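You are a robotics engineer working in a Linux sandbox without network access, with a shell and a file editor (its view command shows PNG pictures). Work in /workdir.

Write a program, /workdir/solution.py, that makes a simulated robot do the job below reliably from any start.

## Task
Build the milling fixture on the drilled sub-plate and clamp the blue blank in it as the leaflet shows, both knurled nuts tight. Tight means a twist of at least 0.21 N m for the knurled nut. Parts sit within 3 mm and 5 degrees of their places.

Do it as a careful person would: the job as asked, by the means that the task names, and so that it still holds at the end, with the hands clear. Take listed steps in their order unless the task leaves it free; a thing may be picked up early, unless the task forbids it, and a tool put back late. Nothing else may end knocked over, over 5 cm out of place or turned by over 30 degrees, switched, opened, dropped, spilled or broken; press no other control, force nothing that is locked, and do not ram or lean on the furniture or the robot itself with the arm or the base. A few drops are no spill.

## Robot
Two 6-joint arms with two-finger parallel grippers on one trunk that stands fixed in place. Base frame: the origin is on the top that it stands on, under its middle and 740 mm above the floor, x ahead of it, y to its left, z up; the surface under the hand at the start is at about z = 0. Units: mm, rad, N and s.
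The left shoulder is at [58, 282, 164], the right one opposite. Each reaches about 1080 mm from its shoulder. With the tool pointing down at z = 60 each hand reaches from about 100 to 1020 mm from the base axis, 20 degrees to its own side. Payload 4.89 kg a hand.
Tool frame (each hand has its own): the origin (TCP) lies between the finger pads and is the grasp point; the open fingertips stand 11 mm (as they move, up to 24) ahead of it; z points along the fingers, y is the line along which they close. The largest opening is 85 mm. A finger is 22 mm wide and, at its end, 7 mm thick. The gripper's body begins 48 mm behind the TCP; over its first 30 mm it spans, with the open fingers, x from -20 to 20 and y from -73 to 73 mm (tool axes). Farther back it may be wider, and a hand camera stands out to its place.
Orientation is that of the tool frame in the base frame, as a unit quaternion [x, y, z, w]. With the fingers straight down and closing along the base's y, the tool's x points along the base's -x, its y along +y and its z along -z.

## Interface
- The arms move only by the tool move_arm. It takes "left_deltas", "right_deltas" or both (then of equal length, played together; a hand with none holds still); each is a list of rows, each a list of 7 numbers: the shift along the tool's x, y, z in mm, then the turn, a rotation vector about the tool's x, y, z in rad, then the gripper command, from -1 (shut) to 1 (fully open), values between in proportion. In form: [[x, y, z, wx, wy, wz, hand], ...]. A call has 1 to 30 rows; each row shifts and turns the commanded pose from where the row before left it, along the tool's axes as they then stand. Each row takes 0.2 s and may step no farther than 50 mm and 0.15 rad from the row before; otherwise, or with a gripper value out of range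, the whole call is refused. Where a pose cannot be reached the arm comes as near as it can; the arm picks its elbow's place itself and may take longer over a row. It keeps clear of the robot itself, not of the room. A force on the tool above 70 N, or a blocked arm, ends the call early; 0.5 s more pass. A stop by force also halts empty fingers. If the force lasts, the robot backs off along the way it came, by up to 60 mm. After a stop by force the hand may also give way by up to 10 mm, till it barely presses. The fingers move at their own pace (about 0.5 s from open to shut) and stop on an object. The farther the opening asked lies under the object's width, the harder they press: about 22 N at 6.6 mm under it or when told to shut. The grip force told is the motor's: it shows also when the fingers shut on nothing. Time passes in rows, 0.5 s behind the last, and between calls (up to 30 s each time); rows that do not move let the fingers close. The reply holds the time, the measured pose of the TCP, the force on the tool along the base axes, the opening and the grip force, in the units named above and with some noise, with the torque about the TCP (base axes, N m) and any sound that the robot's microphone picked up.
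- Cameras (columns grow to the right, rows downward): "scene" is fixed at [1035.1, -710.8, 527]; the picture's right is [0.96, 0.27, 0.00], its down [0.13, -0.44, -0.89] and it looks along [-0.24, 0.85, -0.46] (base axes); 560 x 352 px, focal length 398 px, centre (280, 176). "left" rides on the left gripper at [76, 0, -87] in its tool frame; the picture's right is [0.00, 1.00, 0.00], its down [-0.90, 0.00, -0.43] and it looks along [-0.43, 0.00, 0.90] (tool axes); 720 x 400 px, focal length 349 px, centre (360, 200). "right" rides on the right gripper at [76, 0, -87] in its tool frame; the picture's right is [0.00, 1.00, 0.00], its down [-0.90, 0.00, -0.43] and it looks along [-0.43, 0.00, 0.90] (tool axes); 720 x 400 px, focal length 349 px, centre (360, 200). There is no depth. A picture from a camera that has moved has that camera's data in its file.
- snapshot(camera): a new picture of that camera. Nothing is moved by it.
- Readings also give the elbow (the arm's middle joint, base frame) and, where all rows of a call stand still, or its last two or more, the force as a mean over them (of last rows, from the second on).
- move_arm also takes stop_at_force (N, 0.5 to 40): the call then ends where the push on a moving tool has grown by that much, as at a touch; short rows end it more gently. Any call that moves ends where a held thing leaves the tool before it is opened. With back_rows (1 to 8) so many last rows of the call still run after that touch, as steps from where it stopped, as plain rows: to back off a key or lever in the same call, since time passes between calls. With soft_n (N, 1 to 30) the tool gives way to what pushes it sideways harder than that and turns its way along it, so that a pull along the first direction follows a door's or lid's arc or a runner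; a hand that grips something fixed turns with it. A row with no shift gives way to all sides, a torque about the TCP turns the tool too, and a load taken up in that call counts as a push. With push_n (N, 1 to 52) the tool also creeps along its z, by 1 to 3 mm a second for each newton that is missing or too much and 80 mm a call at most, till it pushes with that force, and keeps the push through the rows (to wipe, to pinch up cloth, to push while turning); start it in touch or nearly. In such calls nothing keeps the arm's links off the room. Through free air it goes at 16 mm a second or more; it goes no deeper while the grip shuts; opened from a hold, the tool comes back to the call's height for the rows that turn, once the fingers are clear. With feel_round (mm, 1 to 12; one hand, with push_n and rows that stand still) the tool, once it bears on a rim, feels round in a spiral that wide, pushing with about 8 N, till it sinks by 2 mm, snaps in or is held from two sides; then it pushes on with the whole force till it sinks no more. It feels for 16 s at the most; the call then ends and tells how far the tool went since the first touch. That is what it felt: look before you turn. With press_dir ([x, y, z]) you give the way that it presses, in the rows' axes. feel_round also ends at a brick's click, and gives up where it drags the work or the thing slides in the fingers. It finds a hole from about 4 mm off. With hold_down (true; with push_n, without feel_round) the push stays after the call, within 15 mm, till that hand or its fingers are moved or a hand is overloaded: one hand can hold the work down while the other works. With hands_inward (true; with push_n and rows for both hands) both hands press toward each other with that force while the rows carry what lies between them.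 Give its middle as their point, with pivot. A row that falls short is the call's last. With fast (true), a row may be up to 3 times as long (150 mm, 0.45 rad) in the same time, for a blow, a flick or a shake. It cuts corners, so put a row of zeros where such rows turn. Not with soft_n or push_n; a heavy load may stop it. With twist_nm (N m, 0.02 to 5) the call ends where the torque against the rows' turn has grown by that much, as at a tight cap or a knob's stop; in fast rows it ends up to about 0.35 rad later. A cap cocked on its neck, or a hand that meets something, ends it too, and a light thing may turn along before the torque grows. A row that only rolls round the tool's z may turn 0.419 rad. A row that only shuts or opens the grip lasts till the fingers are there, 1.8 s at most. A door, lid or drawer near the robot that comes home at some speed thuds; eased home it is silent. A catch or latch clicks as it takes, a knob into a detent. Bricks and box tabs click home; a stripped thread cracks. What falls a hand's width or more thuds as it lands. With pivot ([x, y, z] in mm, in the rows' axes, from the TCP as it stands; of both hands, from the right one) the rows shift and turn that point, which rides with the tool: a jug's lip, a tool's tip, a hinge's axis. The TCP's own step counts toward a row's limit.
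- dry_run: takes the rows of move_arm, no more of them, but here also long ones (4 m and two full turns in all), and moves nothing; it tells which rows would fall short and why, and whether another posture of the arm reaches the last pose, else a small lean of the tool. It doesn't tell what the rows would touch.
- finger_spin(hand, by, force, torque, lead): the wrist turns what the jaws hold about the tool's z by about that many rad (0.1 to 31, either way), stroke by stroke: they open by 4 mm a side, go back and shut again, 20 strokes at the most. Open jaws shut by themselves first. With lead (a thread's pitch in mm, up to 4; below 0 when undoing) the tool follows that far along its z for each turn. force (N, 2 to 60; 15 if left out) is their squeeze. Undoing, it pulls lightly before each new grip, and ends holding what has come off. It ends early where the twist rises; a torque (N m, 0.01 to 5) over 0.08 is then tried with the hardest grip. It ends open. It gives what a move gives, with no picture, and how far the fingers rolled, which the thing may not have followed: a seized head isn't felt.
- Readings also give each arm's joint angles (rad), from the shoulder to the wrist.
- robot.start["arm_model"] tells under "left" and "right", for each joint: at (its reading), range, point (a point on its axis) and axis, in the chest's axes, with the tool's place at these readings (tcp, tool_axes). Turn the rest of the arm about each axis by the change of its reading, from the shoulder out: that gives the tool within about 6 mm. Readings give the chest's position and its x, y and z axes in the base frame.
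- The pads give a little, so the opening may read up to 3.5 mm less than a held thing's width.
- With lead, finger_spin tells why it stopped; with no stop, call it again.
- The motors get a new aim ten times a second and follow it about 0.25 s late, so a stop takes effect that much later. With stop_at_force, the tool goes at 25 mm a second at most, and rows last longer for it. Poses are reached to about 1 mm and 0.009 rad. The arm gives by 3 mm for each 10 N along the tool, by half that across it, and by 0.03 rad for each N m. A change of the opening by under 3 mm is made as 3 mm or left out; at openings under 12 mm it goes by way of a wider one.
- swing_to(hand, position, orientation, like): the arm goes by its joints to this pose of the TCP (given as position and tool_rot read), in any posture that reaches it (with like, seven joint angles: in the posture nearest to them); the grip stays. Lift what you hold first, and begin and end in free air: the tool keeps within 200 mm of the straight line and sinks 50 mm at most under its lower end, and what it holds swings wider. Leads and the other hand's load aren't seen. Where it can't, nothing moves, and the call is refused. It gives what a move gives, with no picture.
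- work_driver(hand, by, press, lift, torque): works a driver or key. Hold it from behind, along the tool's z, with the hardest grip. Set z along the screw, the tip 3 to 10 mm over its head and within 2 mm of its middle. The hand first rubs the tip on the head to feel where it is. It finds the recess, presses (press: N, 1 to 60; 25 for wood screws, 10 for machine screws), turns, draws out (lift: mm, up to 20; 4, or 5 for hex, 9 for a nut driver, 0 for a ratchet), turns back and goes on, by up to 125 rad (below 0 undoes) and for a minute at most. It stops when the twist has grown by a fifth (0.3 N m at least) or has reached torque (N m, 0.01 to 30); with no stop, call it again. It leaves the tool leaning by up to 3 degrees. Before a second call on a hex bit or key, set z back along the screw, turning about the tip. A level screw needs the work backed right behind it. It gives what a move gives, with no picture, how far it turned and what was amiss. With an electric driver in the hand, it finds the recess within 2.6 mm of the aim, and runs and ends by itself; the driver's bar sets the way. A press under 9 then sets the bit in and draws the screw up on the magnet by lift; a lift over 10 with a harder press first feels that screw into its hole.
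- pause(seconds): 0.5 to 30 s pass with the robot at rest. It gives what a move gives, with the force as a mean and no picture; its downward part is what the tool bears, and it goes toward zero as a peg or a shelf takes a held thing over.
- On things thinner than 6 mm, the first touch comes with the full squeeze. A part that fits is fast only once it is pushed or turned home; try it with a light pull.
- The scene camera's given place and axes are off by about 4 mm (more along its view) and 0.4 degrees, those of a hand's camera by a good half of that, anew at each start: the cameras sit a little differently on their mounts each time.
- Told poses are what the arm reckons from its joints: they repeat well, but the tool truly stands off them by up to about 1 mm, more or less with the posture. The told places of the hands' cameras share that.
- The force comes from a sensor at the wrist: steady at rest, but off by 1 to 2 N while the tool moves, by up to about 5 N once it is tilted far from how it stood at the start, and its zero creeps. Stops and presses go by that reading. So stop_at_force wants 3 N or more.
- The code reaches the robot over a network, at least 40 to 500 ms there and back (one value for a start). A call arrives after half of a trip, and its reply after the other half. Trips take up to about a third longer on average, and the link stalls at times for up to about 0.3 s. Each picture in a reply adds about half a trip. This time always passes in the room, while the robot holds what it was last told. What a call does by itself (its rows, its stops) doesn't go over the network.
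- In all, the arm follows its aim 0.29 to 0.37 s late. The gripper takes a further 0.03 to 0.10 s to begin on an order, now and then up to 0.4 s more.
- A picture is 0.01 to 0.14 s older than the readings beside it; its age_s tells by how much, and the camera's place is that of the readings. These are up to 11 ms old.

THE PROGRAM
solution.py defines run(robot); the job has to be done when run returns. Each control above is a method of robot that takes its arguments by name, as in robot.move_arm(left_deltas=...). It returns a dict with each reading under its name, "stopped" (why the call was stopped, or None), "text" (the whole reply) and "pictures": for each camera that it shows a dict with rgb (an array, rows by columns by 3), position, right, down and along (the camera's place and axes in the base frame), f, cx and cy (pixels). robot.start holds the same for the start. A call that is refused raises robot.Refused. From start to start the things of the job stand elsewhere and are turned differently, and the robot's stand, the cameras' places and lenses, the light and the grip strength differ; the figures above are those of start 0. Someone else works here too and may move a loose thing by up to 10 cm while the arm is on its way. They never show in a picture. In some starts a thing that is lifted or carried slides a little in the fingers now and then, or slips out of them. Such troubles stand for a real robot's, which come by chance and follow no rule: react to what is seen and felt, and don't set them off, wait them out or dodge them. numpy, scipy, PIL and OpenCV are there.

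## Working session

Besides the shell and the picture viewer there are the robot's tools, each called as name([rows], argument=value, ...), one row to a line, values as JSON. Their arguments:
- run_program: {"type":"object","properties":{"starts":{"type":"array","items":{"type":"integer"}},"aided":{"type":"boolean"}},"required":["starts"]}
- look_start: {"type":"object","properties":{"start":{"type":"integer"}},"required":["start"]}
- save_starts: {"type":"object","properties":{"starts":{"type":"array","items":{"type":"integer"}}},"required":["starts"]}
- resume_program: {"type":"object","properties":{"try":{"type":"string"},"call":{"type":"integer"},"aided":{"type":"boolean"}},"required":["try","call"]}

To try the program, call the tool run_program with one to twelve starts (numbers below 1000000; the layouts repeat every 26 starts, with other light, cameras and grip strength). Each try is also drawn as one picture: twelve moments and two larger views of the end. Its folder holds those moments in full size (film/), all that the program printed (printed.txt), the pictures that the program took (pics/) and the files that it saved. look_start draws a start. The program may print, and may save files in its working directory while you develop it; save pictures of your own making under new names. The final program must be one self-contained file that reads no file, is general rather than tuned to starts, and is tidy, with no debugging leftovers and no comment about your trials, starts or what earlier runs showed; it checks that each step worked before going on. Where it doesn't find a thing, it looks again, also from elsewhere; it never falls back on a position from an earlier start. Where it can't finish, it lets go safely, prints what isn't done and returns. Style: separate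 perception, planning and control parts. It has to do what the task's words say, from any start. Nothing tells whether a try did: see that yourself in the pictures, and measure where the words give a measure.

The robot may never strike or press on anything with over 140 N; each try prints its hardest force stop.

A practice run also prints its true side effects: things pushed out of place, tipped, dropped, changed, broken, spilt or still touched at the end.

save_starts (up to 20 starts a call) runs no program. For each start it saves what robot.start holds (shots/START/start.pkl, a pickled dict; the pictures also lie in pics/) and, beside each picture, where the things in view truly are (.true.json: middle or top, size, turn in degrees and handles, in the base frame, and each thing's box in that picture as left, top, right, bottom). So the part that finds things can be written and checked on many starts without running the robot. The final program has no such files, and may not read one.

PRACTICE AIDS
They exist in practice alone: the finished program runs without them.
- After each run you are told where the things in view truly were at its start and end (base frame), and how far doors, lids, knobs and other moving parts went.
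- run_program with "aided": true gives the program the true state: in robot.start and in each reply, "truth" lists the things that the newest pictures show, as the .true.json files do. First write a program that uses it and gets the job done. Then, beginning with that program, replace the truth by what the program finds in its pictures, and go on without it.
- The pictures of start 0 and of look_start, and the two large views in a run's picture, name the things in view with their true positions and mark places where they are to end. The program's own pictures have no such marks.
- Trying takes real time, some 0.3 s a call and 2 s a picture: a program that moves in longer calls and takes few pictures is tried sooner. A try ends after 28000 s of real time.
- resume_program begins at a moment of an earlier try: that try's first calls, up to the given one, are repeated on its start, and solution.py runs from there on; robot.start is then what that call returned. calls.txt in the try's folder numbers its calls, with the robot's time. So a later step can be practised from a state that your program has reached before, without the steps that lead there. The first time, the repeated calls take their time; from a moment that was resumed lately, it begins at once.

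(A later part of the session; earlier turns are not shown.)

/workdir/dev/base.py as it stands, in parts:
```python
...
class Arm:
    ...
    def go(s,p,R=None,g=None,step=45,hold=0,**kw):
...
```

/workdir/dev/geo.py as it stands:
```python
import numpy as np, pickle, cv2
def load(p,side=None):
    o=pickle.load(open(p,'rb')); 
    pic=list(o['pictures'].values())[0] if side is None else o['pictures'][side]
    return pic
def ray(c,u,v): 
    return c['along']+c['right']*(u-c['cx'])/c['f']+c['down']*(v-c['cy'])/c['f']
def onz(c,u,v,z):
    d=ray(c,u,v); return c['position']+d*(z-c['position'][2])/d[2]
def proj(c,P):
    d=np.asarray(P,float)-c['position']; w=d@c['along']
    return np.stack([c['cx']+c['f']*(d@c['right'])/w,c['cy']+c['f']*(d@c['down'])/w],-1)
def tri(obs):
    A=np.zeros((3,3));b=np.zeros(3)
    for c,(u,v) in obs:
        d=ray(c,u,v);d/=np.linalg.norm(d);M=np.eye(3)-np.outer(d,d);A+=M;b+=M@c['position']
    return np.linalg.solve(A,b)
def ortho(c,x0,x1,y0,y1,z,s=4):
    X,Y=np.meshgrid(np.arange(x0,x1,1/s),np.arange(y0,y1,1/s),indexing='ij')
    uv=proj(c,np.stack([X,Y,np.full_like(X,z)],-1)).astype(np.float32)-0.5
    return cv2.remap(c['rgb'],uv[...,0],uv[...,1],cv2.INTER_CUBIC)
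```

View /workdir/pics/m.png

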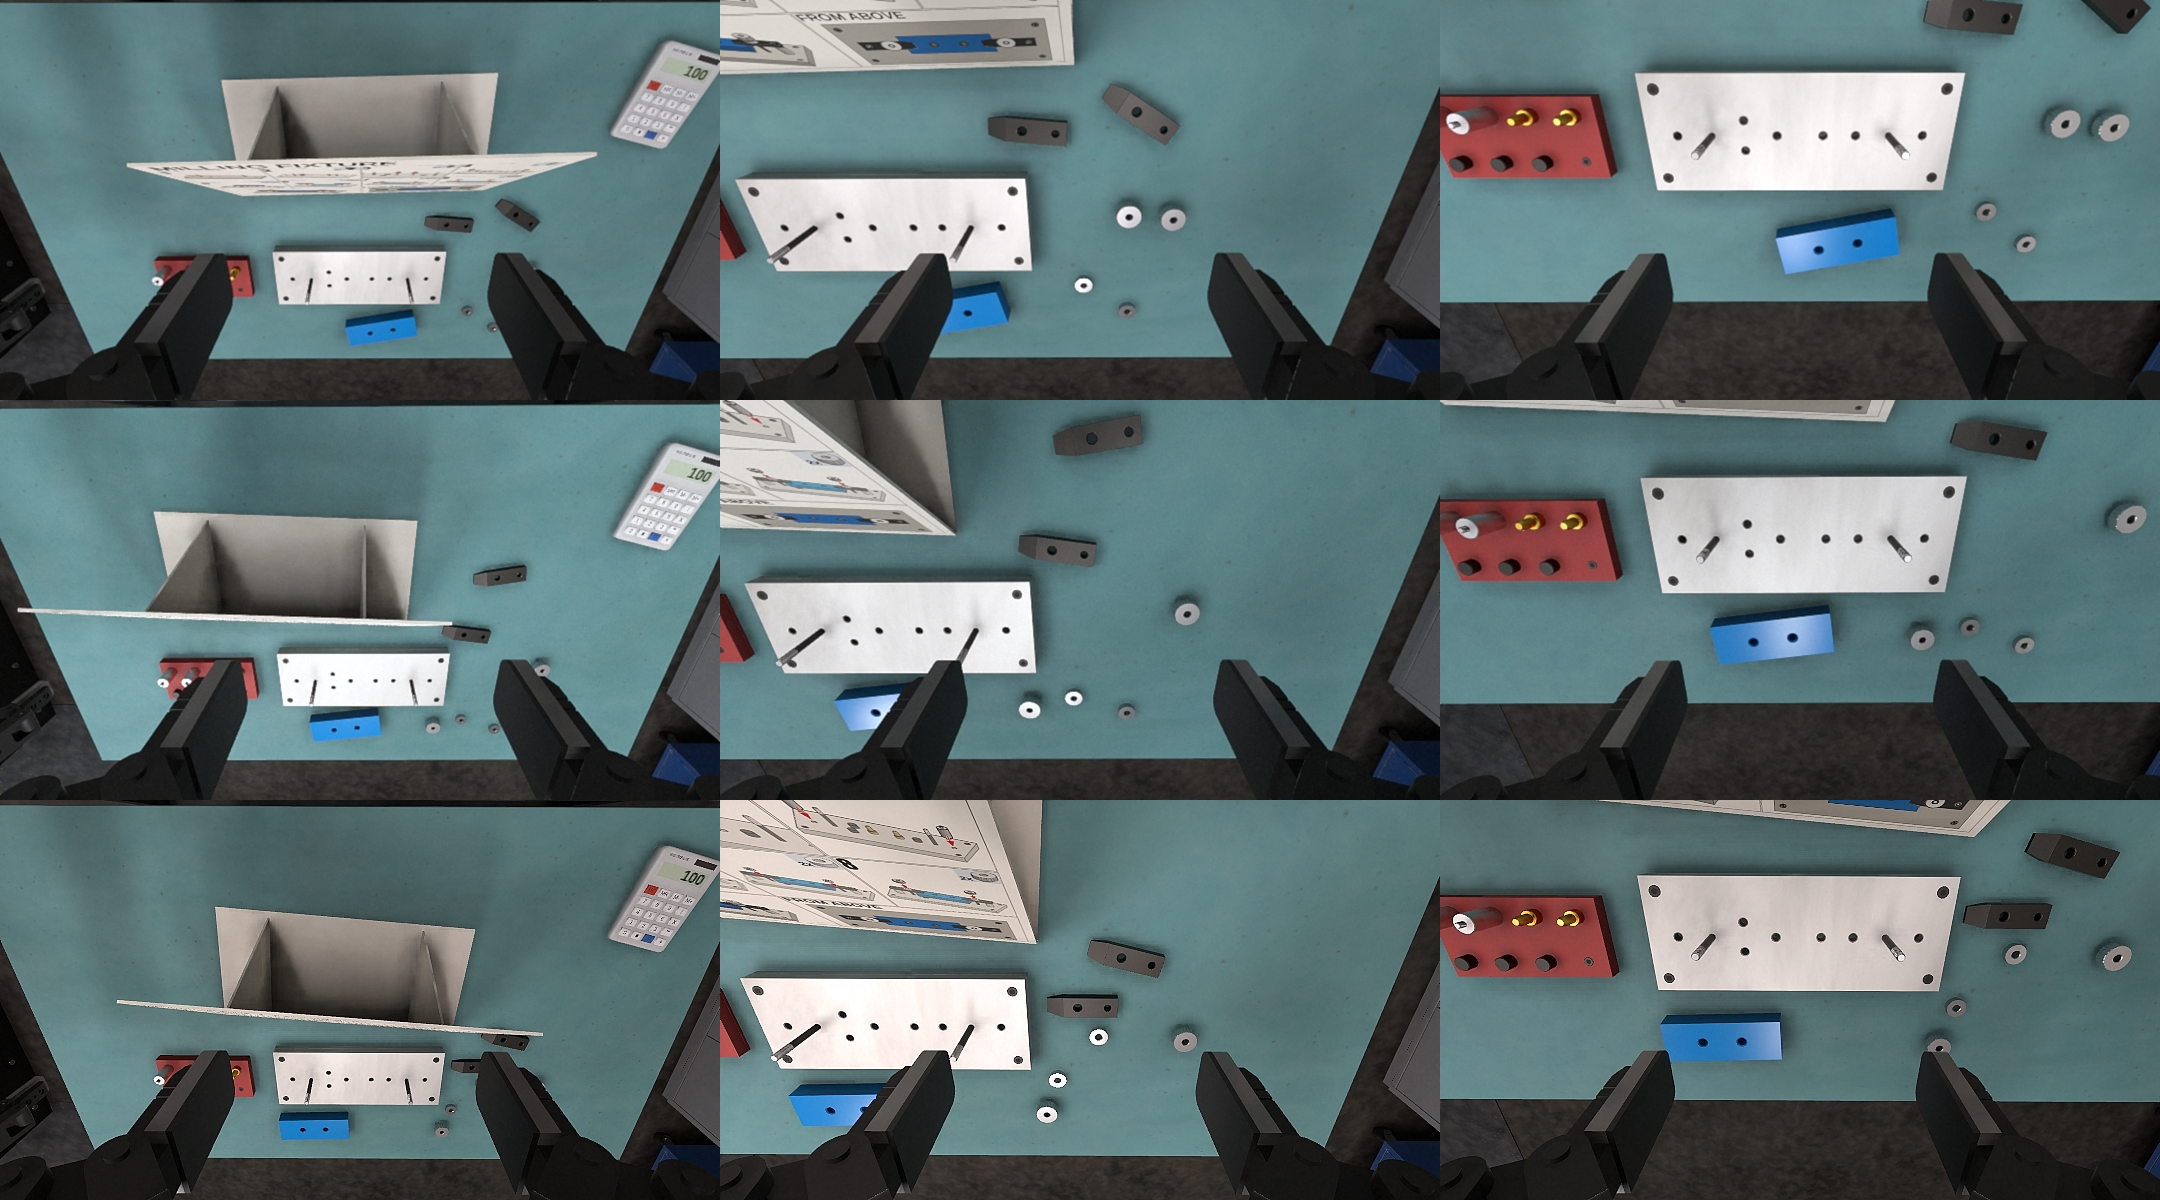

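```bash
cd /workdir && cat > dev/t3.py <<'E'
import sys; sys.path.insert(0,'dev')
from geo import *
np.set_printoptions(precision=1,suppress=True)
def loc(P,c,yaw):
    a=np.radians(yaw-90); d=P[:2]-c; return np.array([d[0]*np.cos(a)+d[1]*np.sin(a),-d[0]*np.sin(a)+d[1]*np.cos(a),P[2]])
c=load('runs/004_start27/s0.pkl')
for p,z in [((128,165),265),((596,154),265),((222,80),2),((497,73),2),((243,195),2),((482,191),2)]: print(loc(onz(c,*p,z),(565,113),91))
c=load('runs/004_start27/s2.pkl'); print(loc(onz(c,354,64,2),(565,113),91))
c=load('runs/004_start33/s0.pkl')
for p,z in [((18,209),265),((452,223),265),((154,112),2),((417,121),2)]: print(loc(onz(c,*p,z),(620,-17),88))
c=load('runs/004_start33/s2.pkl'); print(loc(onz(c,235,134,2),(620,-17),88))
for s in (27,28,30,32,33,35,36):
    c=load(f'runs/004_start{s}/s5.pkl')
    g=cv2.cvtColor(c['rgb'],cv2.COLOR_RGB2GRAY)
    n,l,st,ce=cv2.connectedComponentsWithStats((g<110).astype(np.uint8))
    P=np.array([onz(c,*(ce[i]+.5),22) for i in range(1,n) if 40<st[i,4]<110]); P=P[(abs(P[:,0]-835)<8)&(abs(P[:,1]-110)<140)]
    print(s,P[np.argsort(P[:,1])][:,:2].ravel())
E
python3 dev/t3.py
cat dev/base.py > solution.py; cat >> solution.py <<'E'
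def run(robot):
    L=Arm(robot,'left')
    L.go([L.p[0],L.p[1],450])
    like=[0.0,0.0,0.0,1.5,1.5,1.571,0.0]
    for p in ([500,500,450],[500,720,450],[350,600,500],[200,600,600],[540,280,450]):
        try:
            o=robot.swing_to(hand='left',position=p,orientation=[0,1,0,0],like=like); print(o['text']); break
        except robot.Refused as e: print('refused',p,e)
E
```

```text
[ -56.7 -213.8  265. ]
[-59.7 211.5 265. ]
[-100.2 -213.2    2. ]
[-103.   208.9    2. ]
[  94.9 -212.4    2. ]
[ 94.6 212.3   2. ]
[ 90.1 209.8   2. ]
[ -54.9 -206.2  265. ]
[-52.9 216.3 265. ]
[ -94.7 -205.4    2. ]
[-93.8 216.4   2. ]
[ 98.9 211.1   2. ]
27 [831.8 -21.4 831.6  85.5 831.6 134.7 831.6 169.5 831.5 241.1]
28 [834.  -19.7 834.2  85.5 834.3 133.9 834.3 168.2 834.4 238.8]
30 [835.3 -22.5 835.7  82.8 835.8 131.2 836.1 165.5 836.3 236.1]
32 [835.4 -15.8 835.3  88.3 835.3 136.3 835.2 170.5 835.4 240.6]
33 [837.5 -16.5 837.2  89.2 837.1 137.9 837.1 172.6 836.9 243.9]
35 [838.3 -18.5 837.9  85.5 837.9 133.8 837.5 167.8 837.4 238. ]
36 [833.8 237.8]
```

run_program(starts=[34], aided=true)

```text
start 34: the program ran to its end; ended at 9 s after 5 calls; force stops 0; side effects: none; picture: runs/006_start34/film.png
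truly, at the start (base frame, mm): heel post middle [815.0, -256.0, 34.0], turned -180.0 degrees; heel post middle [815.0, -212.0, 34.0], turned -180.0 degrees; locating pin middle [815.0, -168.0, 26.0], turned -180.0 degrees; locating pin middle [815.0, -124.0, 26.0], turned -180.0 degrees; rest button middle [865.0, -256.0, 18.0], turned -180.0 degrees; rest button middle [865.0, -212.0, 18.0], turned -180.0 degrees; rest button middle [865.0, -168.0, 18.0], turned -180.0 degrees; milling blank middle [1001.0, 38.0, 12.0], turned 80.0 degrees; strap clamp middle [740.0, 361.0, 6.0], turned 75.0 degrees; thick washer middle [886.0, 357.0, 4.0], turned -150.0 degrees; strap clamp middle [823.0, 364.0, 6.0], turned 78.0 degrees; thick washer middle [941.0, 423.0, 4.0], turned 165.0 degrees; knurled nut middle [942.0, 314.0, 9.0], turned -177.0 degrees; knurled nut middle [988.0, 400.0, 9.0], turned -177.0 degrees; calculator middle [500.0, 580.0, 10.0], turned 76.0 degrees; notebook middle [220.0, 580.0, 7.0], turned -82.0 degrees
truly, at the end (base frame, mm): heel post middle [815.0, -256.0, 34.0], turned -180.0 degrees; heel post middle [815.0, -212.0, 34.0], turned -180.0 degrees; locating pin middle [815.0, -168.0, 26.0], turned -180.0 degrees; locating pin middle [815.0, -124.0, 26.0], turned -180.0 degrees; rest button middle [865.0, -256.0, 18.0], turned -180.0 degrees; rest button middle [865.0, -212.0, 18.0], turned -180.0 degrees; rest button middle [865.0, -168.0, 18.0], turned -180.0 degrees; milling blank middle [1001.0, 38.0, 12.0], turned 80.0 degrees; strap clamp middle [740.0, 361.0, 6.0], turned 75.0 degrees; thick washer middle [886.0, 357.0, 4.0], turned -150.0 degrees; strap clamp middle [823.0, 364.0, 6.0], turned 78.0 degrees; thick washer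 middle [941.0, 423.0, 4.0], turned 165.0 degrees; knurled nut middle [942.0, 314.0, 9.0], turned -177.0 degrees; knurled nut middle [988.0, 400.0, 9.0], turned -177.0 degrees
left go [463.2 733.2 450. ] -> [462.6 732.9 449.2] err [-0.     0.002 -0.   ] f [-0.1  0.2  0.3] gap 85.2 None t 1.8 []
refused [500, 500, 450] it found no way there; nothing moved
refused [500, 720, 450] it found no way there; nothing moved
refused [350, 600, 500] it found no way there; nothing moved
t: 8.6
left_position: [200.1, 599.8, 599.7]
left_tool_rot: [-0.001, 1.0, 0.0, 0.002]
left_force: [0.3, -0.1, -0.5]
left_wrist_torque: [0.01, 0.04, 0.0]
left_finger_gap: 85.2
left_finger_force: 0.0
left_joint angles: [-1.541, -0.431, 0.0, 1.162, 0.731, 1.567, -1.539]
left_elbow: [61.8, 241.9, 549.9]
right_position: [653.7, -281.9, 276.2]
right_tool_rot: [0.0, 1.0, 0.0, 0.0]
right_force: [0.2, -0.1, -0.2]
right_wrist_torque: [0.01, 0.02, 0.0]
right_finger_gap: 85.2
right_finger_force: 0.0
right_joint angles: [0.007, 0.253, 0.0, 1.464, 1.717, 1.571, 0.007]
right_elbow: [165.9, -412.1, 575.2]
chest position: [-0.1, 0.1, 164.0]
chest axes: [[1.0, 0.0, 0.0], [0.0, 1.0, 0.0], [0.0, 0.0, 1.0]]
```

```bash
cd /workdir; cat > dev/base.py <<'E'
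import numpy as np, pickle, json
from scipy.spatial.transform import Rotation as Rot
from PIL import Image
np.set_printoptions(precision=2,suppress=True)
DOWN=np.diag([-1.,1,-1])
def R_(yaw,tilt=0): return Rot.from_euler('z',yaw,degrees=True).as_matrix()@Rot.from_euler('y',-tilt,degrees=True).as_matrix()@DOWN
def G(w): return float(np.clip(w/42.5-1,-1,1))
LOG=open('log.txt','w')
def log(*a): print(*a,file=LOG,flush=True)
class Arm:
    def __init__(s,robot,side):
        s.r=robot; s.side=side; s.g=1.0; s.upd(robot.start); s.p=s.mp.copy(); s.R=s.mR.copy()
    def upd(s,o):
        s.o=o; s.mp=np.array(o[s.side+'_position'],float); s.mR=Rot.from_quat(o[s.side+'_tool_rot']).as_matrix()
        s.f=np.array(o[s.side+'_force']); s.gap=o[s.side+'_finger_gap']; s.tq=np.array(o[s.side+'_wrist_torque'])
    def rows(s,p,R,step=45,ang=0.14,g=None):
        p=np.array(p,float); rv=Rot.from_matrix(s.R.T@R).as_rotvec()
        n=max(1,int(np.ceil(max(np.linalg.norm(p-s.p)/step,np.linalg.norm(rv)/ang))))
        out=[];Rc=s.R
        for i in range(n):
            out.append([*(Rc.T@((p-s.p)/n)),*(rv/n),s.g if g is None else g]); Rc=Rc@Rot.from_rotvec(rv/n).as_matrix()
        return [[float(v) for v in r] for r in out]
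    def show(s,tag):
        o=s.o
        extra=[l for l in o['text'].split('\n') if not l.startswith(('left_','right_','t:','chest'))and 'joints allow' not in l]
        log(s.side[0],tag,'->',s.mp,'e',np.round(1000*Rot.from_matrix(s.mR@s.R.T).as_rotvec()),'f',s.f,'tq',s.tq,'gap',s.gap,o[s.side+'_finger_force'],'t',o['t'],*extra)
    def go(s,p=None,R=None,g=None,step=45,hold=0,quiet=False,**kw):
        R=s.R if R is None else R; p=s.p if p is None else p
        if g is not None: s.g=g
        rows=s.rows(p,R,step)+[[0,0,0,0,0,0,s.g]]*hold
        for i in range(0,len(rows),30):
            o=s.r.move_arm(**{s.side+'_deltas':rows[i:i+30]},**kw); s.upd(o)
            if o['stopped']: break
        s.p=np.array(p,float); s.R=R
        if not quiet: s.show(f'go {s.p} {kw or ""}')
        if o['stopped'] or 'push_n' in kw: s.p=s.mp.copy(); s.R=s.mR.copy()
        return o
    def rel(s,d,**kw): return s.go(s.p+np.array(d,float),**kw)
    def exact(s,p,R=None,**kw):
        R=s.R if R is None else R
        s.go(p,R,hold=2,quiet=True,**kw); s.p=s.mp.copy(); s.R=s.mR.copy(); s.go(p,R,hold=2)
    def snap(s,name,cam=None):
        cam=cam or s.side
        o=s.r.snapshot(camera=cam); pickle.dump(o,open(name+'.pkl','wb')); Image.fromarray(o['pictures'][cam]['rgb']).save(name+'.png'); return o
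def truth(o,name):
    t=o.get('truth'); t=t['things'] if isinstance(t,dict) else t
    log([(x['centre'],x['yaw'],x['tilt']) for x in t if name in x['name']])
E
cat dev/base.py > solution.py; cat >> solution.py <<'E'
def run(robot):
    L=Arm(robot,'left'); A=Arm(robot,'right')
    L.go([600,400,400])
    A.go([865,-168,300],g=G(30)); A.go([865,-168,100]); A.go(hold=3);A.go(hold=3)
    A.snap('a0')
    A.exact([865,-168,44.5]); A.snap('a1')
    A.go(g=-1,hold=3); A.snap('a2')
    for d in ([.5,0,0],[.5,0,0],[.5,0,0],[.5,0,0],[-2.5,0,0],[-.5,0,0],[-.5,0,0],[-.5,0,0],[2,0,0]): A.rel(d,hold=3)
    A.rel([0,0,6],hold=3);A.rel([0,0,14],hold=3); A.rel([0,0,60],hold=3); truth(A.snap('a3'),'button')
    A.go([819,52,125],R_(90)); A.exact([819,52,66]); A.snap('a4')
    for dx in (0,1,1.5,2,3,-1,-1.5,-2,-3):
        A.exact([819+dx,52,64],R_(90)); A.go([819+dx,52,52],step=3,stop_at_force=4); A.go(hold=3); A.go([819+dx,52,64])
    A.exact([819,55,62],R_(90)); A.go(hold=3,push_n=10,feel_round=5); A.snap('a5'); A.go(hold=3)
    A.go(g=G(24),hold=3); A.rel([0,0,80]); truth(A.snap('a6'),'button')
E
```

```text
(no output)
```

run_program(starts=[0], aided=true)

```text
start 0: the program ran to its end; ended at 114 s after 81 calls; force stops 0; side effects: none; picture: runs/007_start0/film.png
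truly, at the start (base frame, mm): heel post middle [815.0, -256.0, 34.0], turned -180.0 degrees; heel post middle [815.0, -212.0, 34.0], turned -180.0 degrees; locating pin middle [815.0, -168.0, 26.0], turned -180.0 degrees; locating pin middle [815.0, -124.0, 26.0], turned -180.0 degrees; rest button middle [865.0, -256.0, 18.0], turned -180.0 degrees; rest button middle [865.0, -212.0, 18.0], turned -180.0 degrees; rest button middle [865.0, -168.0, 18.0], turned -180.0 degrees; milling blank middle [993.0, 107.0, 12.0], turned 75.0 degrees; strap clamp middle [723.0, 313.0, 6.0], turned 121.0 degrees; thick washer middle [933.0, 344.0, 4.0], turned 153.0 degrees; strap clamp middle [828.0, 408.0, 6.0], turned 97.0 degrees; thick washer middle [930.0, 389.0, 4.0], turned 177.0 degrees; knurled nut middle [1000.0, 360.0, 9.0], turned -153.0 degrees; knurled nut middle [953.0, 289.0, 9.0], turned 158.0 degrees; leaflet middle [547.0, 125.0, 133.0], turned 83.0 degrees
truly, at the end (base frame, mm): heel post middle [815.0, -256.0, 34.0], turned -180.0 degrees; heel post middle [815.0, -212.0, 34.0], turned -180.0 degrees; locating pin middle [815.0, -168.0, 26.0], turned -180.0 degrees; locating pin middle [815.0, -124.0, 26.0], turned -180.0 degrees; rest button middle [865.0, -256.0, 18.0], turned -180.0 degrees; rest button middle [865.0, -212.0, 18.0], turned -180.0 degrees; rest button middle [819.0, 52.0, 24.0], turned -88.0 degrees; milling blank middle [993.0, 107.0, 12.0], turned 75.0 degrees; strap clamp middle [723.0, 313.0, 6.0], turned 121.0 degrees; thick washer middle [933.0, 344.0, 4.0], turned 153.0 degrees; strap clamp middle [828.0, 408.0, 6.0], turned 97.0 degrees; thick washer middle [930.0, 389.0, 4.0], turned 177.0 degrees; knurled nut middle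 [1000.0, 360.0, 9.0], turned -153.0 degrees; knurled nut middle [953.0, 289.0, 9.0], turned 158.0 degrees; leaflet middle [547.0, 125.0, 133.0], turned 83.0 degrees; calculator middle [500.0, 580.0, 10.0], turned 76.0 degrees
```

```bash
cd /workdir; cut -c1-330 $(ls -d runs/* | tail -1)/log.txt
```

```text
l go [600. 400. 400.]  -> [599.9 400.6 400. ] e [-4.  2.  0.] f [-0.3 -0.2  0.2] tq [ 0.04 -0.06  0.  ] gap 85.2 0.1 t 1.3
r go [ 865. -168.  300.]  -> [ 858.5 -171.2  299. ] e [ 2. -4. -0.] f [ 0.4 -0.2 -0.2] tq [0.02 0.06 0.  ] gap 30.0 0.0 t 3.8 right hand out of reach, approached as far as the arm can: row 6 (row 6: joint 3 at its end (1 is at the shoulder); short by 7.0 mm and 0.0 rad)
r go [ 865. -168.  100.]  -> [ 859.2 -171.5   99. ] e [0. 0. 0.] f [0.  0.4 0.2] tq [-0.05  0.    0.01] gap 30.0 0.0 t 5.7
r go [ 865. -168.  100.]  -> [ 859.2 -171.5   99. ] e [ 0. -2.  0.] f [0.2 0.4 0.4] tq [-0.05  0.04  0.  ] gap 30.0 0.0 t 7.2
r go [ 865. -168.  100.]  -> [ 859.2 -171.5   99. ] e [ 0. -2.  0.] f [-0.1  0.3  0.3] tq [-0.04 -0.01  0.  ] gap 30.0 0.0 t 8.7
r go [ 865.  -168.    44.5]  -> [ 865.  -168.2   44.4] e [ 0. -2.  0.] f [-0.3  0.   0.3] tq [ 0.   -0.03  0.  ] gap 30.0 0.0 t 12.0
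r go [ 865.  -168.    44.5]  -> [ 865.1 -168.2   44.4] e [ 0. -2.  0.] f [-0.1 -0.3  0.5] tq [ 0.02 -0.02  0.  ] gap 16.0 21.8 t 14.2
r go [ 865.5 -168.    44.5]  -> [ 865.9 -168.    44.3] e [0. 0. 0.] f [-1.8 -0.6  0.8] tq [0.01 0.08 0.  ] gap 16.0 21.7 t 16.2
r go [ 866.  -168.    44.5]  -> [ 865.9 -168.    44.3] e [0. 0. 0.] f [-2.4 -0.2  0.4] tq [-0.04  0.02  0.  ] gap 16.0 21.7 t 17.7
r go [ 866.5 -168.    44.5]  -> [ 866.  -168.    44.4] e [0. 2. 0.] f [-4.  -0.9  1.5] tq [-0.04  0.12  0.01] gap 16.0 22.1 t 19.2
r go [ 867.  -168.    44.5]  -> [ 866.  -168.    44.4] e [0. 2. 0.] f [-4.5 -0.9  1.5] tq [-0.03  0.04  0.  ] gap 16.0 22.3 t 20.7
r go [ 864.5 -168.    44.5]  -> [ 864.9 -168.3   44.5] e [ 0. -2.  0.] f [ 0.  -0.1  0.4] tq [ 0.01 -0.02  0.  ] gap 16.0 21.6 t 22.2
r go [ 864.  -168.    44.5]  -> [ 864.8 -168.3   44.5] e [ 0. -2.  0.] f [-0.4  0.1  0.4] tq [-0.01 -0.05  0.01] gap 16.0 21.7 t 23.7
r go [ 863.5 -168.    44.5]  -> [ 864.5 -168.    44.6] e [ 0. -6.  0.] f [ 3.5 -0.6  0. ] tq [-0.03 -0.01  0.01] gap 16.0 21.6 t 25.2
r go [ 863.  -168.    44.5]  -> [ 864.5 -168.    44.6] e [ 0. -6.  0.] f [ 3.1 -0.4  0.1] tq [-0.04 -0.07  0.  ] gap 16.0 22.3 t 26.7
r go [ 865.  -168.    44.5]  -> [ 865.7 -167.7   44.4] e [ 0. -2.  0.] f [-0.2  0.1  0.2] tq [-0.03 -0.02  0.  ] gap 16.0 22.2 t 28.2
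r go [ 865.  -168.    50.5]  -> [ 865.6 -167.5   50.4] e [ 0. -2.  0.] f [ 0.1 -0.4 -0.3] tq [ 0.04  0.01 -0.01] gap 16.0 21.3 t 29.8
r go [ 865.  -168.    64.5]  -> [ 865.4 -168.    65. ] e [ 0. -2.  0.] f [ 0.2 -0.3 -0.1] tq [ 0.04  0.02 -0.02] gap 16.0 21.5 t 31.3
r go [ 865.  -168.   124.5]  -> [ 864.7 -168.1  124.7] e [ 0. -2.  0.] f [ 0.7  0.3 -0.5] tq [-0.04  0.1  -0.01] gap 16.0 21.8 t 33.0
[([865.0, -256.0, 18.0], -180.0, 0), ([865.0, -212.0, 18.0], -180.0, 0), ([864.0, -168.0, 98.0], 180.0, 0)]
r go [819.  52. 125.]  -> [818.7  52.  124.9] e [ 1. -1. -6.] f [ 0.2 -0.3 -0.3] tq [0.04 0.02 0.01] gap 16.0 22.1 t 36.6
r go [819.  52.  66.]  -> [818.4  51.8  66.2] e [ 1. -1. -6.] f [ 0.4 -0.2  0.2] tq [0.03 0.06 0.  ] gap 16.0 22.0 t 39.4
r go [819.  52.  64.]  -> [819.4  51.9  64. ] e [ 1. -1.  3.] f [ 0.5 -0.1 -0.3] tq [0.01 0.07 0.  ] gap 16.0 21.8 t 42.5
r go [819.  52.  52.] {'stop_at_force': 4} -> [818.9  52.2  60.3] e [ 1. -1.  3.] f [ 0.7 -0.4 -0.3] tq [0.07 0.09 0.  ] gap 16.0 22.6 t 43.8 stopped in row 4 (right hand): the force on the tool changed by as much as was asked; the commanded pose now lies on the row's line, as far along as the tool got
r go [818.9  52.2  60.3]  -> [818.9  52.3  60.3] e [0. 0. 0.] f [ 0.6 -0.3  0.2] tq [ 0.05  0.11 -0.01] gap 16.0 21.5 t 45.3
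r go [819.  52.  64.]  -> [819.2  51.3  64.3] e [0. 0. 0.] f [ 0.1  0.  -0.1] tq [-0.01  0.02 -0.02] gap 16.0 21.5 t 46.2
r go [820.  52.  64.]  -> [820.1  51.8  64. ] e [-1.  7. -6.] f [ 0.6  0.  -0.4] tq [-0.01  0.09  0.  ] gap 16.0 22.2 t 48.8
r go [820.  52.  52.] {'stop_at_force': 4} -> [819.8  52.5  60.7] e [ 0.  6. -6.] f [-0.3  0.1  0.7] tq [0.02 0.09 0.  ] gap 16.0 21.7 t 50.1 stopped in row 3 (right hand): the force on the tool changed by as much as was asked; the commanded pose now lies on the row's line, as far along as the tool got
r go [819.8  52.5  60.7]  -> [820.   52.3  60.9] e [-1.  1.  0.] f [ 0.2 -0.1  0.3] tq [ 0.01  0.09 -0.01] gap 16.0 21.7 t 51.6
r go [820.  52.  64.]  -> [821.2  51.4  64. ] e [-1.  1.  0.] f [ 0.2 -0.5 -0.1] tq [ 0.07  0.04 -0.01] gap 16.0 22.1 t 52.5
r go [820.5  52.   64. ]  -> [820.7  52.3  64.4] e [ 1. -1.  3.] f [0.1 0.1 0. ] tq [-0.01  0.02 -0.01] gap 16.0 22.1 t 55.1
r go [820.5  52.   52. ] {'stop_at_force': 4} -> [819.9  52.5  61.6] e [ 1. -1.  3.] f [-0.1  0.2  0.2] tq [-0.02  0.09  0.  ] gap 16.0 21.6 t 56.3 stopped in row 3 (right hand): the force on the tool changed by as much as was asked; the commanded pose now lies on the row's line, as far along as the tool got
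r go [819.9  52.5  61.6]  -> [820.   52.4  61.8] e [0. 0. 0.] f [0.3 0.  0.3] tq [-0.01  0.1   0.  ] gap 16.0 21.6 t 57.8
r go [820.5  52.   64. ]  -> [820.9  51.4  64.9] e [ 0. -3. -0.] f [-0.2  0.3  0.8] tq [-0.05 -0.04 -0.01] gap 16.0 22.3 t 58.7
r go [821.  52.  64.]  -> [820.6  52.6  64.2] e [ 1. -1.  3.] f [ 0.8  0.5 -0.2] tq [-0.07  0.12  0.  ] gap 16.0 21.8 t 61.3
r go [821.  52.  52.] {'stop_at_force': 4} -> [820.6  52.9  62.1] e [1. 1. 3.] f [-1.   0.1  0.4] tq [ 0.01  0.01 -0.01] gap 16.0 21.4 t 62.5 stopped in row 3 (right hand): the force on the tool changed by as much as was asked; the commanded pose now lies on the row's line, as far along as the tool got
r go [820.6  52.9  62.1]  -> [820.8  52.9  62.4] e [ 0. -3. -0.] f [-0.1 -0.1  0. ] tq [0.   0.06 0.  ] gap 16.0 22.3 t 64.0
r go [821.  52.  64.]  -> [821.3  51.5  64.5] e [ 0. -3. -0.] f [ 0.3  0.3 -0.5] tq [-0.04  0.04 -0.01] gap 16.0 22.0 t 64.9
r go [822.  52.  64.]  -> [822.1  52.   64.1] e [ 1. -1. -6.] f [ 0.6  0.1 -0.1] tq [-0.01  0.1  -0.01] gap 16.0 21.8 t 67.5
r go [822.  52.  52.] {'stop_at_force': 4} -> [822.   51.8  62.6] e [ 1. -1. -6.] f [0.7 0.6 0.9] tq [-0.08  0.1   0.01] gap 16.0 22.1 t 68.7 stopped in row 3 (right hand): the force on the tool changed by as much as was asked; the commanded pose now lies on the row's line, as far along as the tool got
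r go [822.   51.8  62.6]  -> [822.   51.8  62.6] e [0. 0. 0.] f [0.3 0.4 0.5] tq [-0.05  0.04  0.  ] gap 16.0 22.3 t 70.2
r go [822.  52.  64.]  -> [822.   51.9  63.5] e [0. 0. 0.] f [0.6 0.4 0.2] tq [-0.06  0.09  0.  ] gap 16.0 21.6 t 71.2
r go [818.  52.  64.]  -> [817.9  51.8  63.8] e [ 1. -1.  3.] f [ 0.9 -0.1  0.1] tq [0.02 0.13 0.01] gap 16.0 21.7 t 73.8
r go [818.  52.  52.] {'stop_at_force': 4} -> [818.6  52.4  52.3] e [ 1. -1.  3.] f [0.3 0.4 0.3] tq [-0.06  0.05  0.02] gap 16.0 21.8 t 75.3
r go [818.  52.  52.]  -> [818.6  52.4  52.4] e [ 1. -1.  3.] f [0.4 0.  0.8] tq [0.   0.06 0.02] gap 16.0 22.1 t 76.8
r go [818.  52.  64.]  -> [818.5  52.3  63.8] e [ 1. -1.  3.] f [ 0.5  0.5 -0.7] tq [-0.07  0.08 -0.01] gap 16.0 22.1 t 77.7
r go [817.5  52.   64. ]  -> [817.9  51.8  64.1] e [-7. -4. -6.] f [ 0.   0.5 -0.3] tq [-0.07  0.01  0.  ] gap 16.0 22.1 t 80.3
r go [817.5  52.   52. ] {'stop_at_force': 4} -> [818.6  52.6  57.4] e [-7. -4. -6.] f [ 1.1  0.5 -0.4] tq [0.   0.06 0.  ] gap 16.0 21.7 t 81.8 stopped in row 4 (right hand): the force on the tool changed by as much as was asked; the commanded pose now lies on the row's line, as far along as the tool got
r go [818.6  52.6  57.4]  -> [818.4  52.5  57.4] e [ 1. -4.  0.] f [ 2.9  0.7 -1. ] tq [ 0.08 -0.06  0.  ] gap 16.0 21.8 t 83.3
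r go [817.5  52.   64. ]  -> [816.6  50.8  63.4] e [0. 0. 0.] f [ 0.4  0.2 -0.5] tq [-0.02  0.06 -0.02] gap 16.0 22.1 t 84.3
r go [817.  52.  64.]  -> [816.4  51.9  63.4] e [-1.  7.  3.] f [ 0.   0.4 -0.1] tq [-0.04 -0.01  0.  ] gap 16.0 22.0 t 86.9
r go [817.  52.  52.] {'stop_at_force': 4} -> [816.4  51.7  62.4] e [-1.  7.  3.] f [0.2 0.4 0.7] tq [-0.04  0.    0.01] gap 16.0 21.5 t 88.1 stopped in row 3 (right hand): the force on the tool changed by as much as was asked; the commanded pose now lies on the row's line, as far along as the tool got
r go [816.4  51.7  62.4]  -> [816.4  51.7  62.4] e [0. 0. 0.] f [0.3 0.1 0.3] tq [0.01 0.05 0.  ] gap 16.0 22.5 t 89.7
r go [817.  52.  64.]  -> [817.6  52.   63.7] e [ 3.  0. -0.] f [ 0.2  0.5 -0.5] tq [-0.07  0.03  0.  ] gap 16.0 21.6 t 90.6
r go [816.  52.  64.]  -> [815.3  51.7  64.2] e [ 1. -1.  3.] f [ 0.3  0.4 -0.5] tq [-0.05  0.06 -0.01] gap 16.0 22.0 t 93.2
r go [816.  52.  52.] {'stop_at_force': 4} -> [815.6  51.5  62.4] e [ 1. -1.  3.] f [ 0.6 -0.1  0.7] tq [0.01 0.05 0.  ] gap 16.0 21.9 t 94.3 stopped in row 3 (right hand): the force on the tool changed by as much as was asked; the commanded pose now lies on the row's line, as far along as the tool got
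r go [815.6  51.5  62.4]  -> [815.6  51.5  62.4] e [0. 0. 0.] f [0.7 0.3 0.3] tq [-0.04  0.08  0.  ] gap 16.0 22.1 t 95.9
r go [816.  52.  64.]  -> [816.2  52.6  64.1] e [0. 0. 0.] f [ 0.6 -0.2  0.4] tq [0.04 0.08 0.  ] gap 16.0 22.1 t 96.8
r go [819.  55.  62.]  -> [819.   55.4  62.3] e [ 0.  3. -6.] f [ 0.3 -0.4  2.5] tq [0.02 0.1  0.01] gap 16.0 21.8 t 99.4 the right upper arm leant on something, up to 7 N
r go [819.  55.  62.] {'push_n': 10, 'feel_round': 5} -> [818.8  52.   48.3] e [ 6. -3. -6.] f [0.4 0.2 0.7] tq [0.04 0.07 0.02] gap 16.0 21.2 t 108.9 the right tool went since the first touch: [-0.3, -3.4, -14.1] the right upper arm leant on something, up to 7 N stopped in row 4 (right hand): it sank and bears again, or is held
r go [818.8  52.   48.3]  -> [818.9  52.   48.3] e [0. 0. 0.] f [ 0.6 -0.2  0.6] tq [0.02 0.1  0.  ] gap 16.0 21.6 t 110.8
r go [818.8  52.   48.3]  -> [818.9  52.   48.3] e [0. 0. 0.] f [ 0.1 -0.2  0.1] tq [0.03 0.02 0.01] gap 23.6 0.0 t 112.6
r go [818.8  52.  128.3]  -> [818.6  52.5 128.5] e [-0. -3. -0.] f [ 0.2  0.8 -0.1] tq [-0.11  0.04 -0.01] gap 23.6 0.0 t 113.7
[([865.0, -256.0, 18.0], -180.0, 0), ([865.0, -212.0, 18.0], -180.0, 0), ([819.0, 52.0, 24.0], -88.0, 0)]
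```

```bash
cd /workdir; ls runs/007_start0/film; python3 -c "
from PIL import Image
import glob
f=sorted(glob.glob('runs/007_start0/film/*'))
a=Image.open(f[10]); print(a.size)
W=Image.new('RGB',(1800,700))
W.paste(a.resize((1000,int(1000*a.size[1]/a.size[0])),Image.LANCZOS),(0,0))
W.paste(Image.open('shots/2/pics/000_scene.png').crop((280,0,560,220)).resize((800,630),Image.LANCZOS),(1000,0))
W.save('pics/m.png')
"; grep -l '214' shots/*/pics/*scene.true.json; python3 -c "
import json
print([t for t in json.load(open('/workdir/shots/3/pics/000_scene.true.json'))['things'] if t['name']=='leaflet'])"
```

```text
00_0s.png
01_11s.png
02_16s.png
03_28s.png
04_42s.png
05_48s.png
06_60s.png
07_66s.png
08_78s.png
09_90s.png
10_96s.png
11_114s.png
(640, 400)
shots/12/pics/000_scene.true.json
shots/3/pics/000_scene.true.json
shots/4/pics/000_scene.true.json
shots/5/pics/000_scene.true.json
shots/6/pics/000_scene.true.json
shots/7/pics/000_scene.true.json
shots/8/pics/000_scene.true.json
shots/9/pics/000_scene.true.json
[{'name': 'leaflet', 'centre': [574.0, 6.0, 133.0], 'size': [420.0, 193.0, 265.0], 'yaw': 72.0, 'tilt': 0, 'foot_top_z': [0.0, 265.0], 'box': [272, 62, 415, 206]}, {'name': 'leaflet', 'centre': [214.0, 110.0, 133.0], 'size': [420.0, 193.0, 265.0], 'yaw': -90.0, 'tilt': 0, 'foot_top_z': [0.0, 265.0], 'box': [371, 57, 509, 172]}]
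```

View /workdir/pics/m.png

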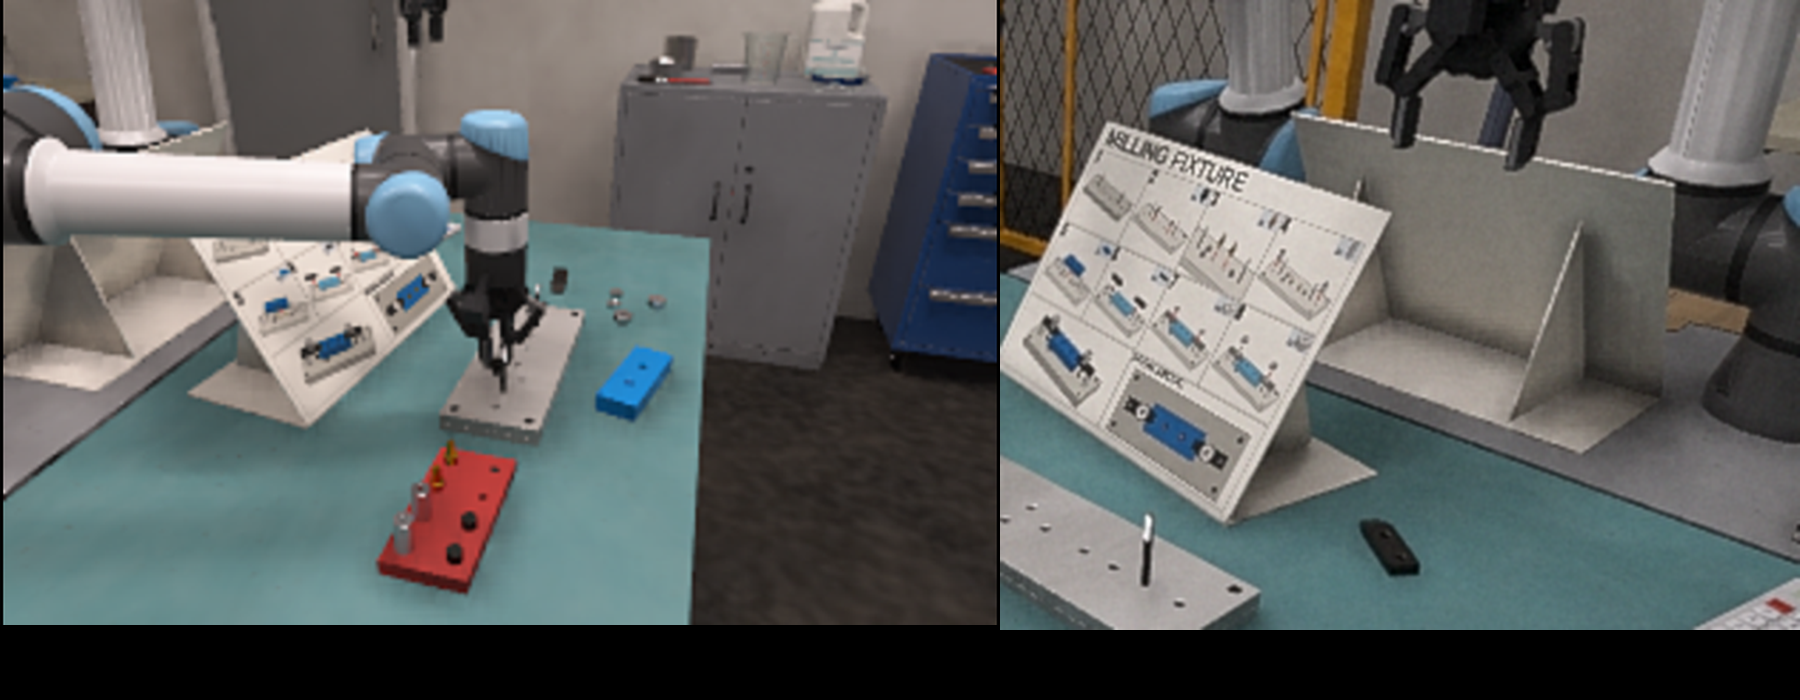

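```bash
cd /workdir; cat dev/base.py > solution.py; cat >> solution.py <<'E'
def probe(A,p,R,z0,z1,dz=10):
    A.go([p[0],p[1],z0],R,quiet=True)
    for z in np.arange(z0,z1-1,-dz):
        o=A.go([p[0],p[1],z],R,quiet=True,step=5)
        if 'leant' in o['text'] or o['stopped'] or 'reach' in o['text']:
            A.show(f'{p} z {z} HIT'); log(o[A.side+'_joint angles'],o[A.side+'_elbow']); break
    else: log(A.side,p,'free to',z1,o[A.side+'_joint angles'],o[A.side+'_elbow'])
    A.go([p[0],p[1],z0],R,quiet=True)
def run(robot):
    L=Arm(robot,'left'); A=Arm(robot,'right')
    lf=[t for t in (robot.start['truth']['things'] if isinstance(robot.start['truth'],dict) else robot.start['truth']) if t['name']=='leaflet' and t['centre'][0]>400][0]
    log(lf)
    L.go([600,400,400]); L.go([780,400,300])
    if lf['centre'][1]>150:
        A.go([800,-168,300])
        probe(A,[819,52],R_(25),150,50)
        probe(A,[835,86],R_(25,15),150,50)
        probe(A,[835,134],R_(35,20),150,50)
        probe(A,[835,168],R_(35,30),150,50)
    else:
        probe(L,[835,202],R_(0),150,50)
        probe(L,[835,110],R_(0),150,50)
        probe(L,[835,52],R_(0),150,50)
        probe(L,[835,-18],R_(90),150,110)
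        probe(L,[940,280],R_(0),130,50)
        probe(L,[1010,117],R_(-15,35),150,60)
    truth(A.snap('s','scene'),'leaflet')
E
```

```text
(no output)
```

run_program(starts=[8,6], aided=true)

```text
start 8: the program ran to its end; ended at 63 s after 54 calls; force stops 0; side effects: none; picture: runs/008_start8/film.png
truly, at the start (base frame, mm): heel post middle [815.0, -256.0, 34.0], turned -180.0 degrees; heel post middle [815.0, -212.0, 34.0], turned -180.0 degrees; locating pin middle [815.0, -168.0, 26.0], turned -180.0 degrees; locating pin middle [815.0, -124.0, 26.0], turned -180.0 degrees; rest button middle [865.0, -256.0, 18.0], turned -180.0 degrees; rest button middle [865.0, -212.0, 18.0], turned -180.0 degrees; rest button middle [865.0, -168.0, 18.0], turned -180.0 degrees; milling blank middle [1001.0, 38.0, 12.0], turned 80.0 degrees; strap clamp middle [740.0, 361.0, 6.0], turned 75.0 degrees; thick washer middle [886.0, 357.0, 4.0], turned -150.0 degrees; strap clamp middle [823.0, 364.0, 6.0], turned 78.0 degrees; thick washer middle [941.0, 423.0, 4.0], turned 165.0 degrees; knurled nut middle [942.0, 314.0, 9.0], turned -177.0 degrees; knurled nut middle [988.0, 400.0, 9.0], turned -177.0 degrees; leaflet middle [580.0, 209.0, 133.0], turned 84.0 degrees; leaflet middle [214.0, 110.0, 133.0], turned -90.0 degrees
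truly, at the end (base frame, mm): heel post middle [815.0, -256.0, 34.0], turned -180.0 degrees; heel post middle [815.0, -212.0, 34.0], turned -180.0 degrees; locating pin middle [815.0, -168.0, 26.0], turned -180.0 degrees; locating pin middle [815.0, -124.0, 26.0], turned -180.0 degrees; rest button middle [865.0, -256.0, 18.0], turned -180.0 degrees; rest button middle [865.0, -212.0, 18.0], turned -180.0 degrees; rest button middle [865.0, -168.0, 18.0], turned -180.0 degrees; milling blank middle [1001.0, 38.0, 12.0], turned 80.0 degrees; strap clamp middle [740.0, 361.0, 6.0], turned 75.0 degrees; thick washer middle [886.0, 357.0, 4.0], turned -150.0 degrees; strap clamp middle [823.0, 364.0, 6.0], turned 78.0 degrees; thick washer middle [941.0, 423.0, 4.0], turned 165.0 degrees; knurled nut middle [942.0, 314.0, 9.0], turned -177.0 degrees; knurled nut middle [988.0, 400.0, 9.0], turned -177.0 degrees; leaflet middle [580.0, 209.0, 133.0], turned 84.0 degrees; calculator middle [500.0, 580.0, 10.0], turned 76.0 degrees

start 6: the program ran to its end; ended at 70 s after 49 calls; force stops 0; side effects: sample leaflet was pushed out of place; sample leaflet is still touched; picture: runs/008_start6/film.png
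truly, at the start (base frame, mm): heel post middle [815.0, -256.0, 34.0], turned -180.0 degrees; heel post middle [815.0, -212.0, 34.0], turned -180.0 degrees; locating pin middle [815.0, -168.0, 26.0], turned -180.0 degrees; locating pin middle [815.0, -124.0, 26.0], turned -180.0 degrees; rest button middle [865.0, -256.0, 18.0], turned -180.0 degrees; rest button middle [865.0, -212.0, 18.0], turned -180.0 degrees; rest button middle [865.0, -168.0, 18.0], turned -180.0 degrees; milling blank middle [985.0, 13.0, 12.0], turned 128.0 degrees; strap clamp middle [744.0, 370.0, 6.0], turned 98.0 degrees; thick washer middle [800.0, 318.0, 4.0], turned 161.0 degrees; strap clamp middle [801.0, 395.0, 6.0], turned 100.0 degrees; thick washer middle [893.0, 402.0, 4.0], turned -142.0 degrees; knurled nut middle [939.0, 331.0, 9.0], turned 166.0 degrees; knurled nut middle [957.0, 438.0, 9.0], turned -175.0 degrees; leaflet middle [515.0, 18.0, 133.0], turned 82.0 degrees; leaflet middle [214.0, 110.0, 133.0], turned -90.0 degrees
truly, at the end (base frame, mm): heel post middle [815.0, -256.0, 34.0], turned -180.0 degrees; heel post middle [815.0, -212.0, 34.0], turned -180.0 degrees; locating pin middle [815.0, -168.0, 26.0], turned -180.0 degrees; locating pin middle [815.0, -124.0, 26.0], turned -180.0 degrees; rest button middle [865.0, -256.0, 18.0], turned -180.0 degrees; rest button middle [865.0, -212.0, 18.0], turned -180.0 degrees; rest button middle [865.0, -168.0, 18.0], turned -180.0 degrees; milling blank middle [985.0, 13.0, 12.0], turned 128.0 degrees; strap clamp middle [744.0, 370.0, 6.0], turned 98.0 degrees; thick washer middle [800.0, 318.0, 4.0], turned 161.0 degrees; strap clamp middle [801.0, 395.0, 6.0], turned 100.0 degrees; thick washer middle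 [893.0, 402.0, 4.0], turned -142.0 degrees; knurled nut middle [939.0, 331.0, 9.0], turned 166.0 degrees; knurled nut middle [957.0, 438.0, 9.0], turned -175.0 degrees; leaflet middle [515.0, 18.0, 133.0], turned 82.0 degrees
```

```bash
cd /workdir; for d in $(ls -d runs/* | tail -2); do echo $d; cut -c1-330 $d/log.txt; done
```

```text
runs/008_start6
{'name': 'leaflet', 'centre': [515.0, 18.0, 133.0], 'size': [420.0, 193.0, 265.0], 'yaw': 82.0, 'tilt': 0, 'foot_top_z': [0.0, 265.0]}
l go [600. 400. 400.]  -> [600.  399.8 400.2] e [-2. -2.  0.] f [ 0.1  0.  -0.6] tq [0.   0.01 0.  ] gap 85.1 0.1 t 1.8
l go [780. 400. 300.]  -> [780.4 399.8 299.6] e [ 2.  2. -0.] f [-0.1  0.4 -0.9] tq [-0.06 -0.01  0.  ] gap 85.1 0.1 t 3.6
left [835, 202] free to 50 [0.106, 0.885, 0.0, 1.054, 1.939, 1.569, 0.108] [386.0, 378.0, 433.0]
left [835, 110] free to 50 [0.22, 0.965, 0.0, 0.899, 1.866, 1.569, 0.22] [399.9, 337.1, 406.0]
l [835, 52] z 70 HIT -> [835.5  51.6  70.2] e [-2.  0.  0.] f [-0.2  0.3  0. ] tq [-0.04 -0.02  0.01] gap 85.1 0.2 t 48.5 the left upper arm leant on something, up to 6 N
[0.286, 1.023, 0.0, 0.735, 1.759, 1.569, 0.288] [406.1, 311.1, 384.9]
l [835, -18] z 150 HIT -> [826.1  -5.3 183.8] e [0. 0. 0.] f [-0.3 -0.4 -0.6] tq [ 0.06 -0.04  0.  ] gap 85.1 0.2 t 55.4 the left upper arm leant on something, up to 81 N hardest press of base, trunk or arm so far: 88 N stops so far: 2 stopped in row 5 (left hand): the arm was blocked (upper arm on something outside); the comman
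[0.354, 1.079, 0.0, 0.342, 1.436, 1.574, 1.606] [408.9, 284.0, 365.1]
l [940, 280] z 130 HIT -> [921.6 249.  166.7] e [0. 0. 0.] f [ 0.  -0.1 -0.4] tq [0.04 0.01 0.01] gap 85.1 0.0 t 64.2 the left upper arm leant on something, up to 79 N hardest press of base, trunk or arm so far: 103 N stops so far: 5 stopped in row 11 (left hand): the arm was blocked (upper arm on something outside); the command
[0.042, 1.066, 0.0, 0.41, 1.499, 1.567, 0.168] [431.0, 396.8, 369.0]
l [1010, 117] z 150 HIT -> [1009.7  116.7  151.9] e [ 1. -0. -3.] f [-1.2  0.  -0.6] tq [-0.03 -0.16  0.06] gap 85.1 0.0 t 69.1 the left upper arm leant on something, up to 30 N hardest press of base, trunk or arm so far: 103 N stops so far: 6
[0.159, 1.1, 0.0, 0.634, 2.342, 1.511, -0.087] [433.0, 353.0, 357.0]
[([515.0, 18.0, 133.0], 82.0, 0)]
runs/008_start8
{'name': 'leaflet', 'centre': [580.0, 209.0, 133.0], 'size': [420.0, 193.0, 265.0], 'yaw': 84.0, 'tilt': 0, 'foot_top_z': [0.0, 265.0]}
l go [600. 400. 400.]  -> [599.7 400.2 400.8] e [-4.  0.  0.] f [ 0.1 -0.4  0.3] tq [0.07 0.   0.02] gap 85.1 0.1 t 1.7
l go [780. 400. 300.]  -> [780.2 399.9 300.1] e [2. 4. 0.] f [-0.4  0.   0.3] tq [-0.01 -0.07  0.01] gap 85.1 0.0 t 3.5
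r go [ 800. -168.  300.]  -> [ 799.9 -167.7  299.7] e [-2.  2.  0.] f [-0.4  0.7 -0.2] tq [-0.11 -0.05  0.  ] gap 85.1 0.0 t 5.3
right [819, 52] free to 50 [0.407, 1.183, 0.0, 0.469, 1.653, 1.574, -0.026] [418.0, -258.2, 325.2]
right [835, 86] free to 50 [0.433, 1.094, 0.0, 0.737, 2.091, 1.569, -0.002] [400.1, -255.1, 358.9]
r [835, 134] z 50 HIT -> [834.8 134.2  51.6] e [ 2. -2.  2.] f [ 0.5  0.4 -0.9] tq [-0.02  0.02 -0.01] gap 85.1 0.0 t 49.2 the right upper arm leant on something, up to 8 N
[0.468, 1.134, 0.0, 0.691, 2.175, 1.522, -0.136] [401.0, -239.8, 344.1]
r [835, 168] z 70 HIT -> [834.5 167.5  71.3] e [1. 4. 2.] f [ 0.8  0.3 -0.5] tq [0.   0.07 0.  ] gap 85.1 0.1 t 61.6 the right upper arm leant on something, up to 5 N
[0.496, 1.112, 0.0, 0.771, 2.403, 1.51, -0.099] [392.1, -232.9, 351.9]
[([580.0, 209.0, 133.0], 84.0, 0)]
```

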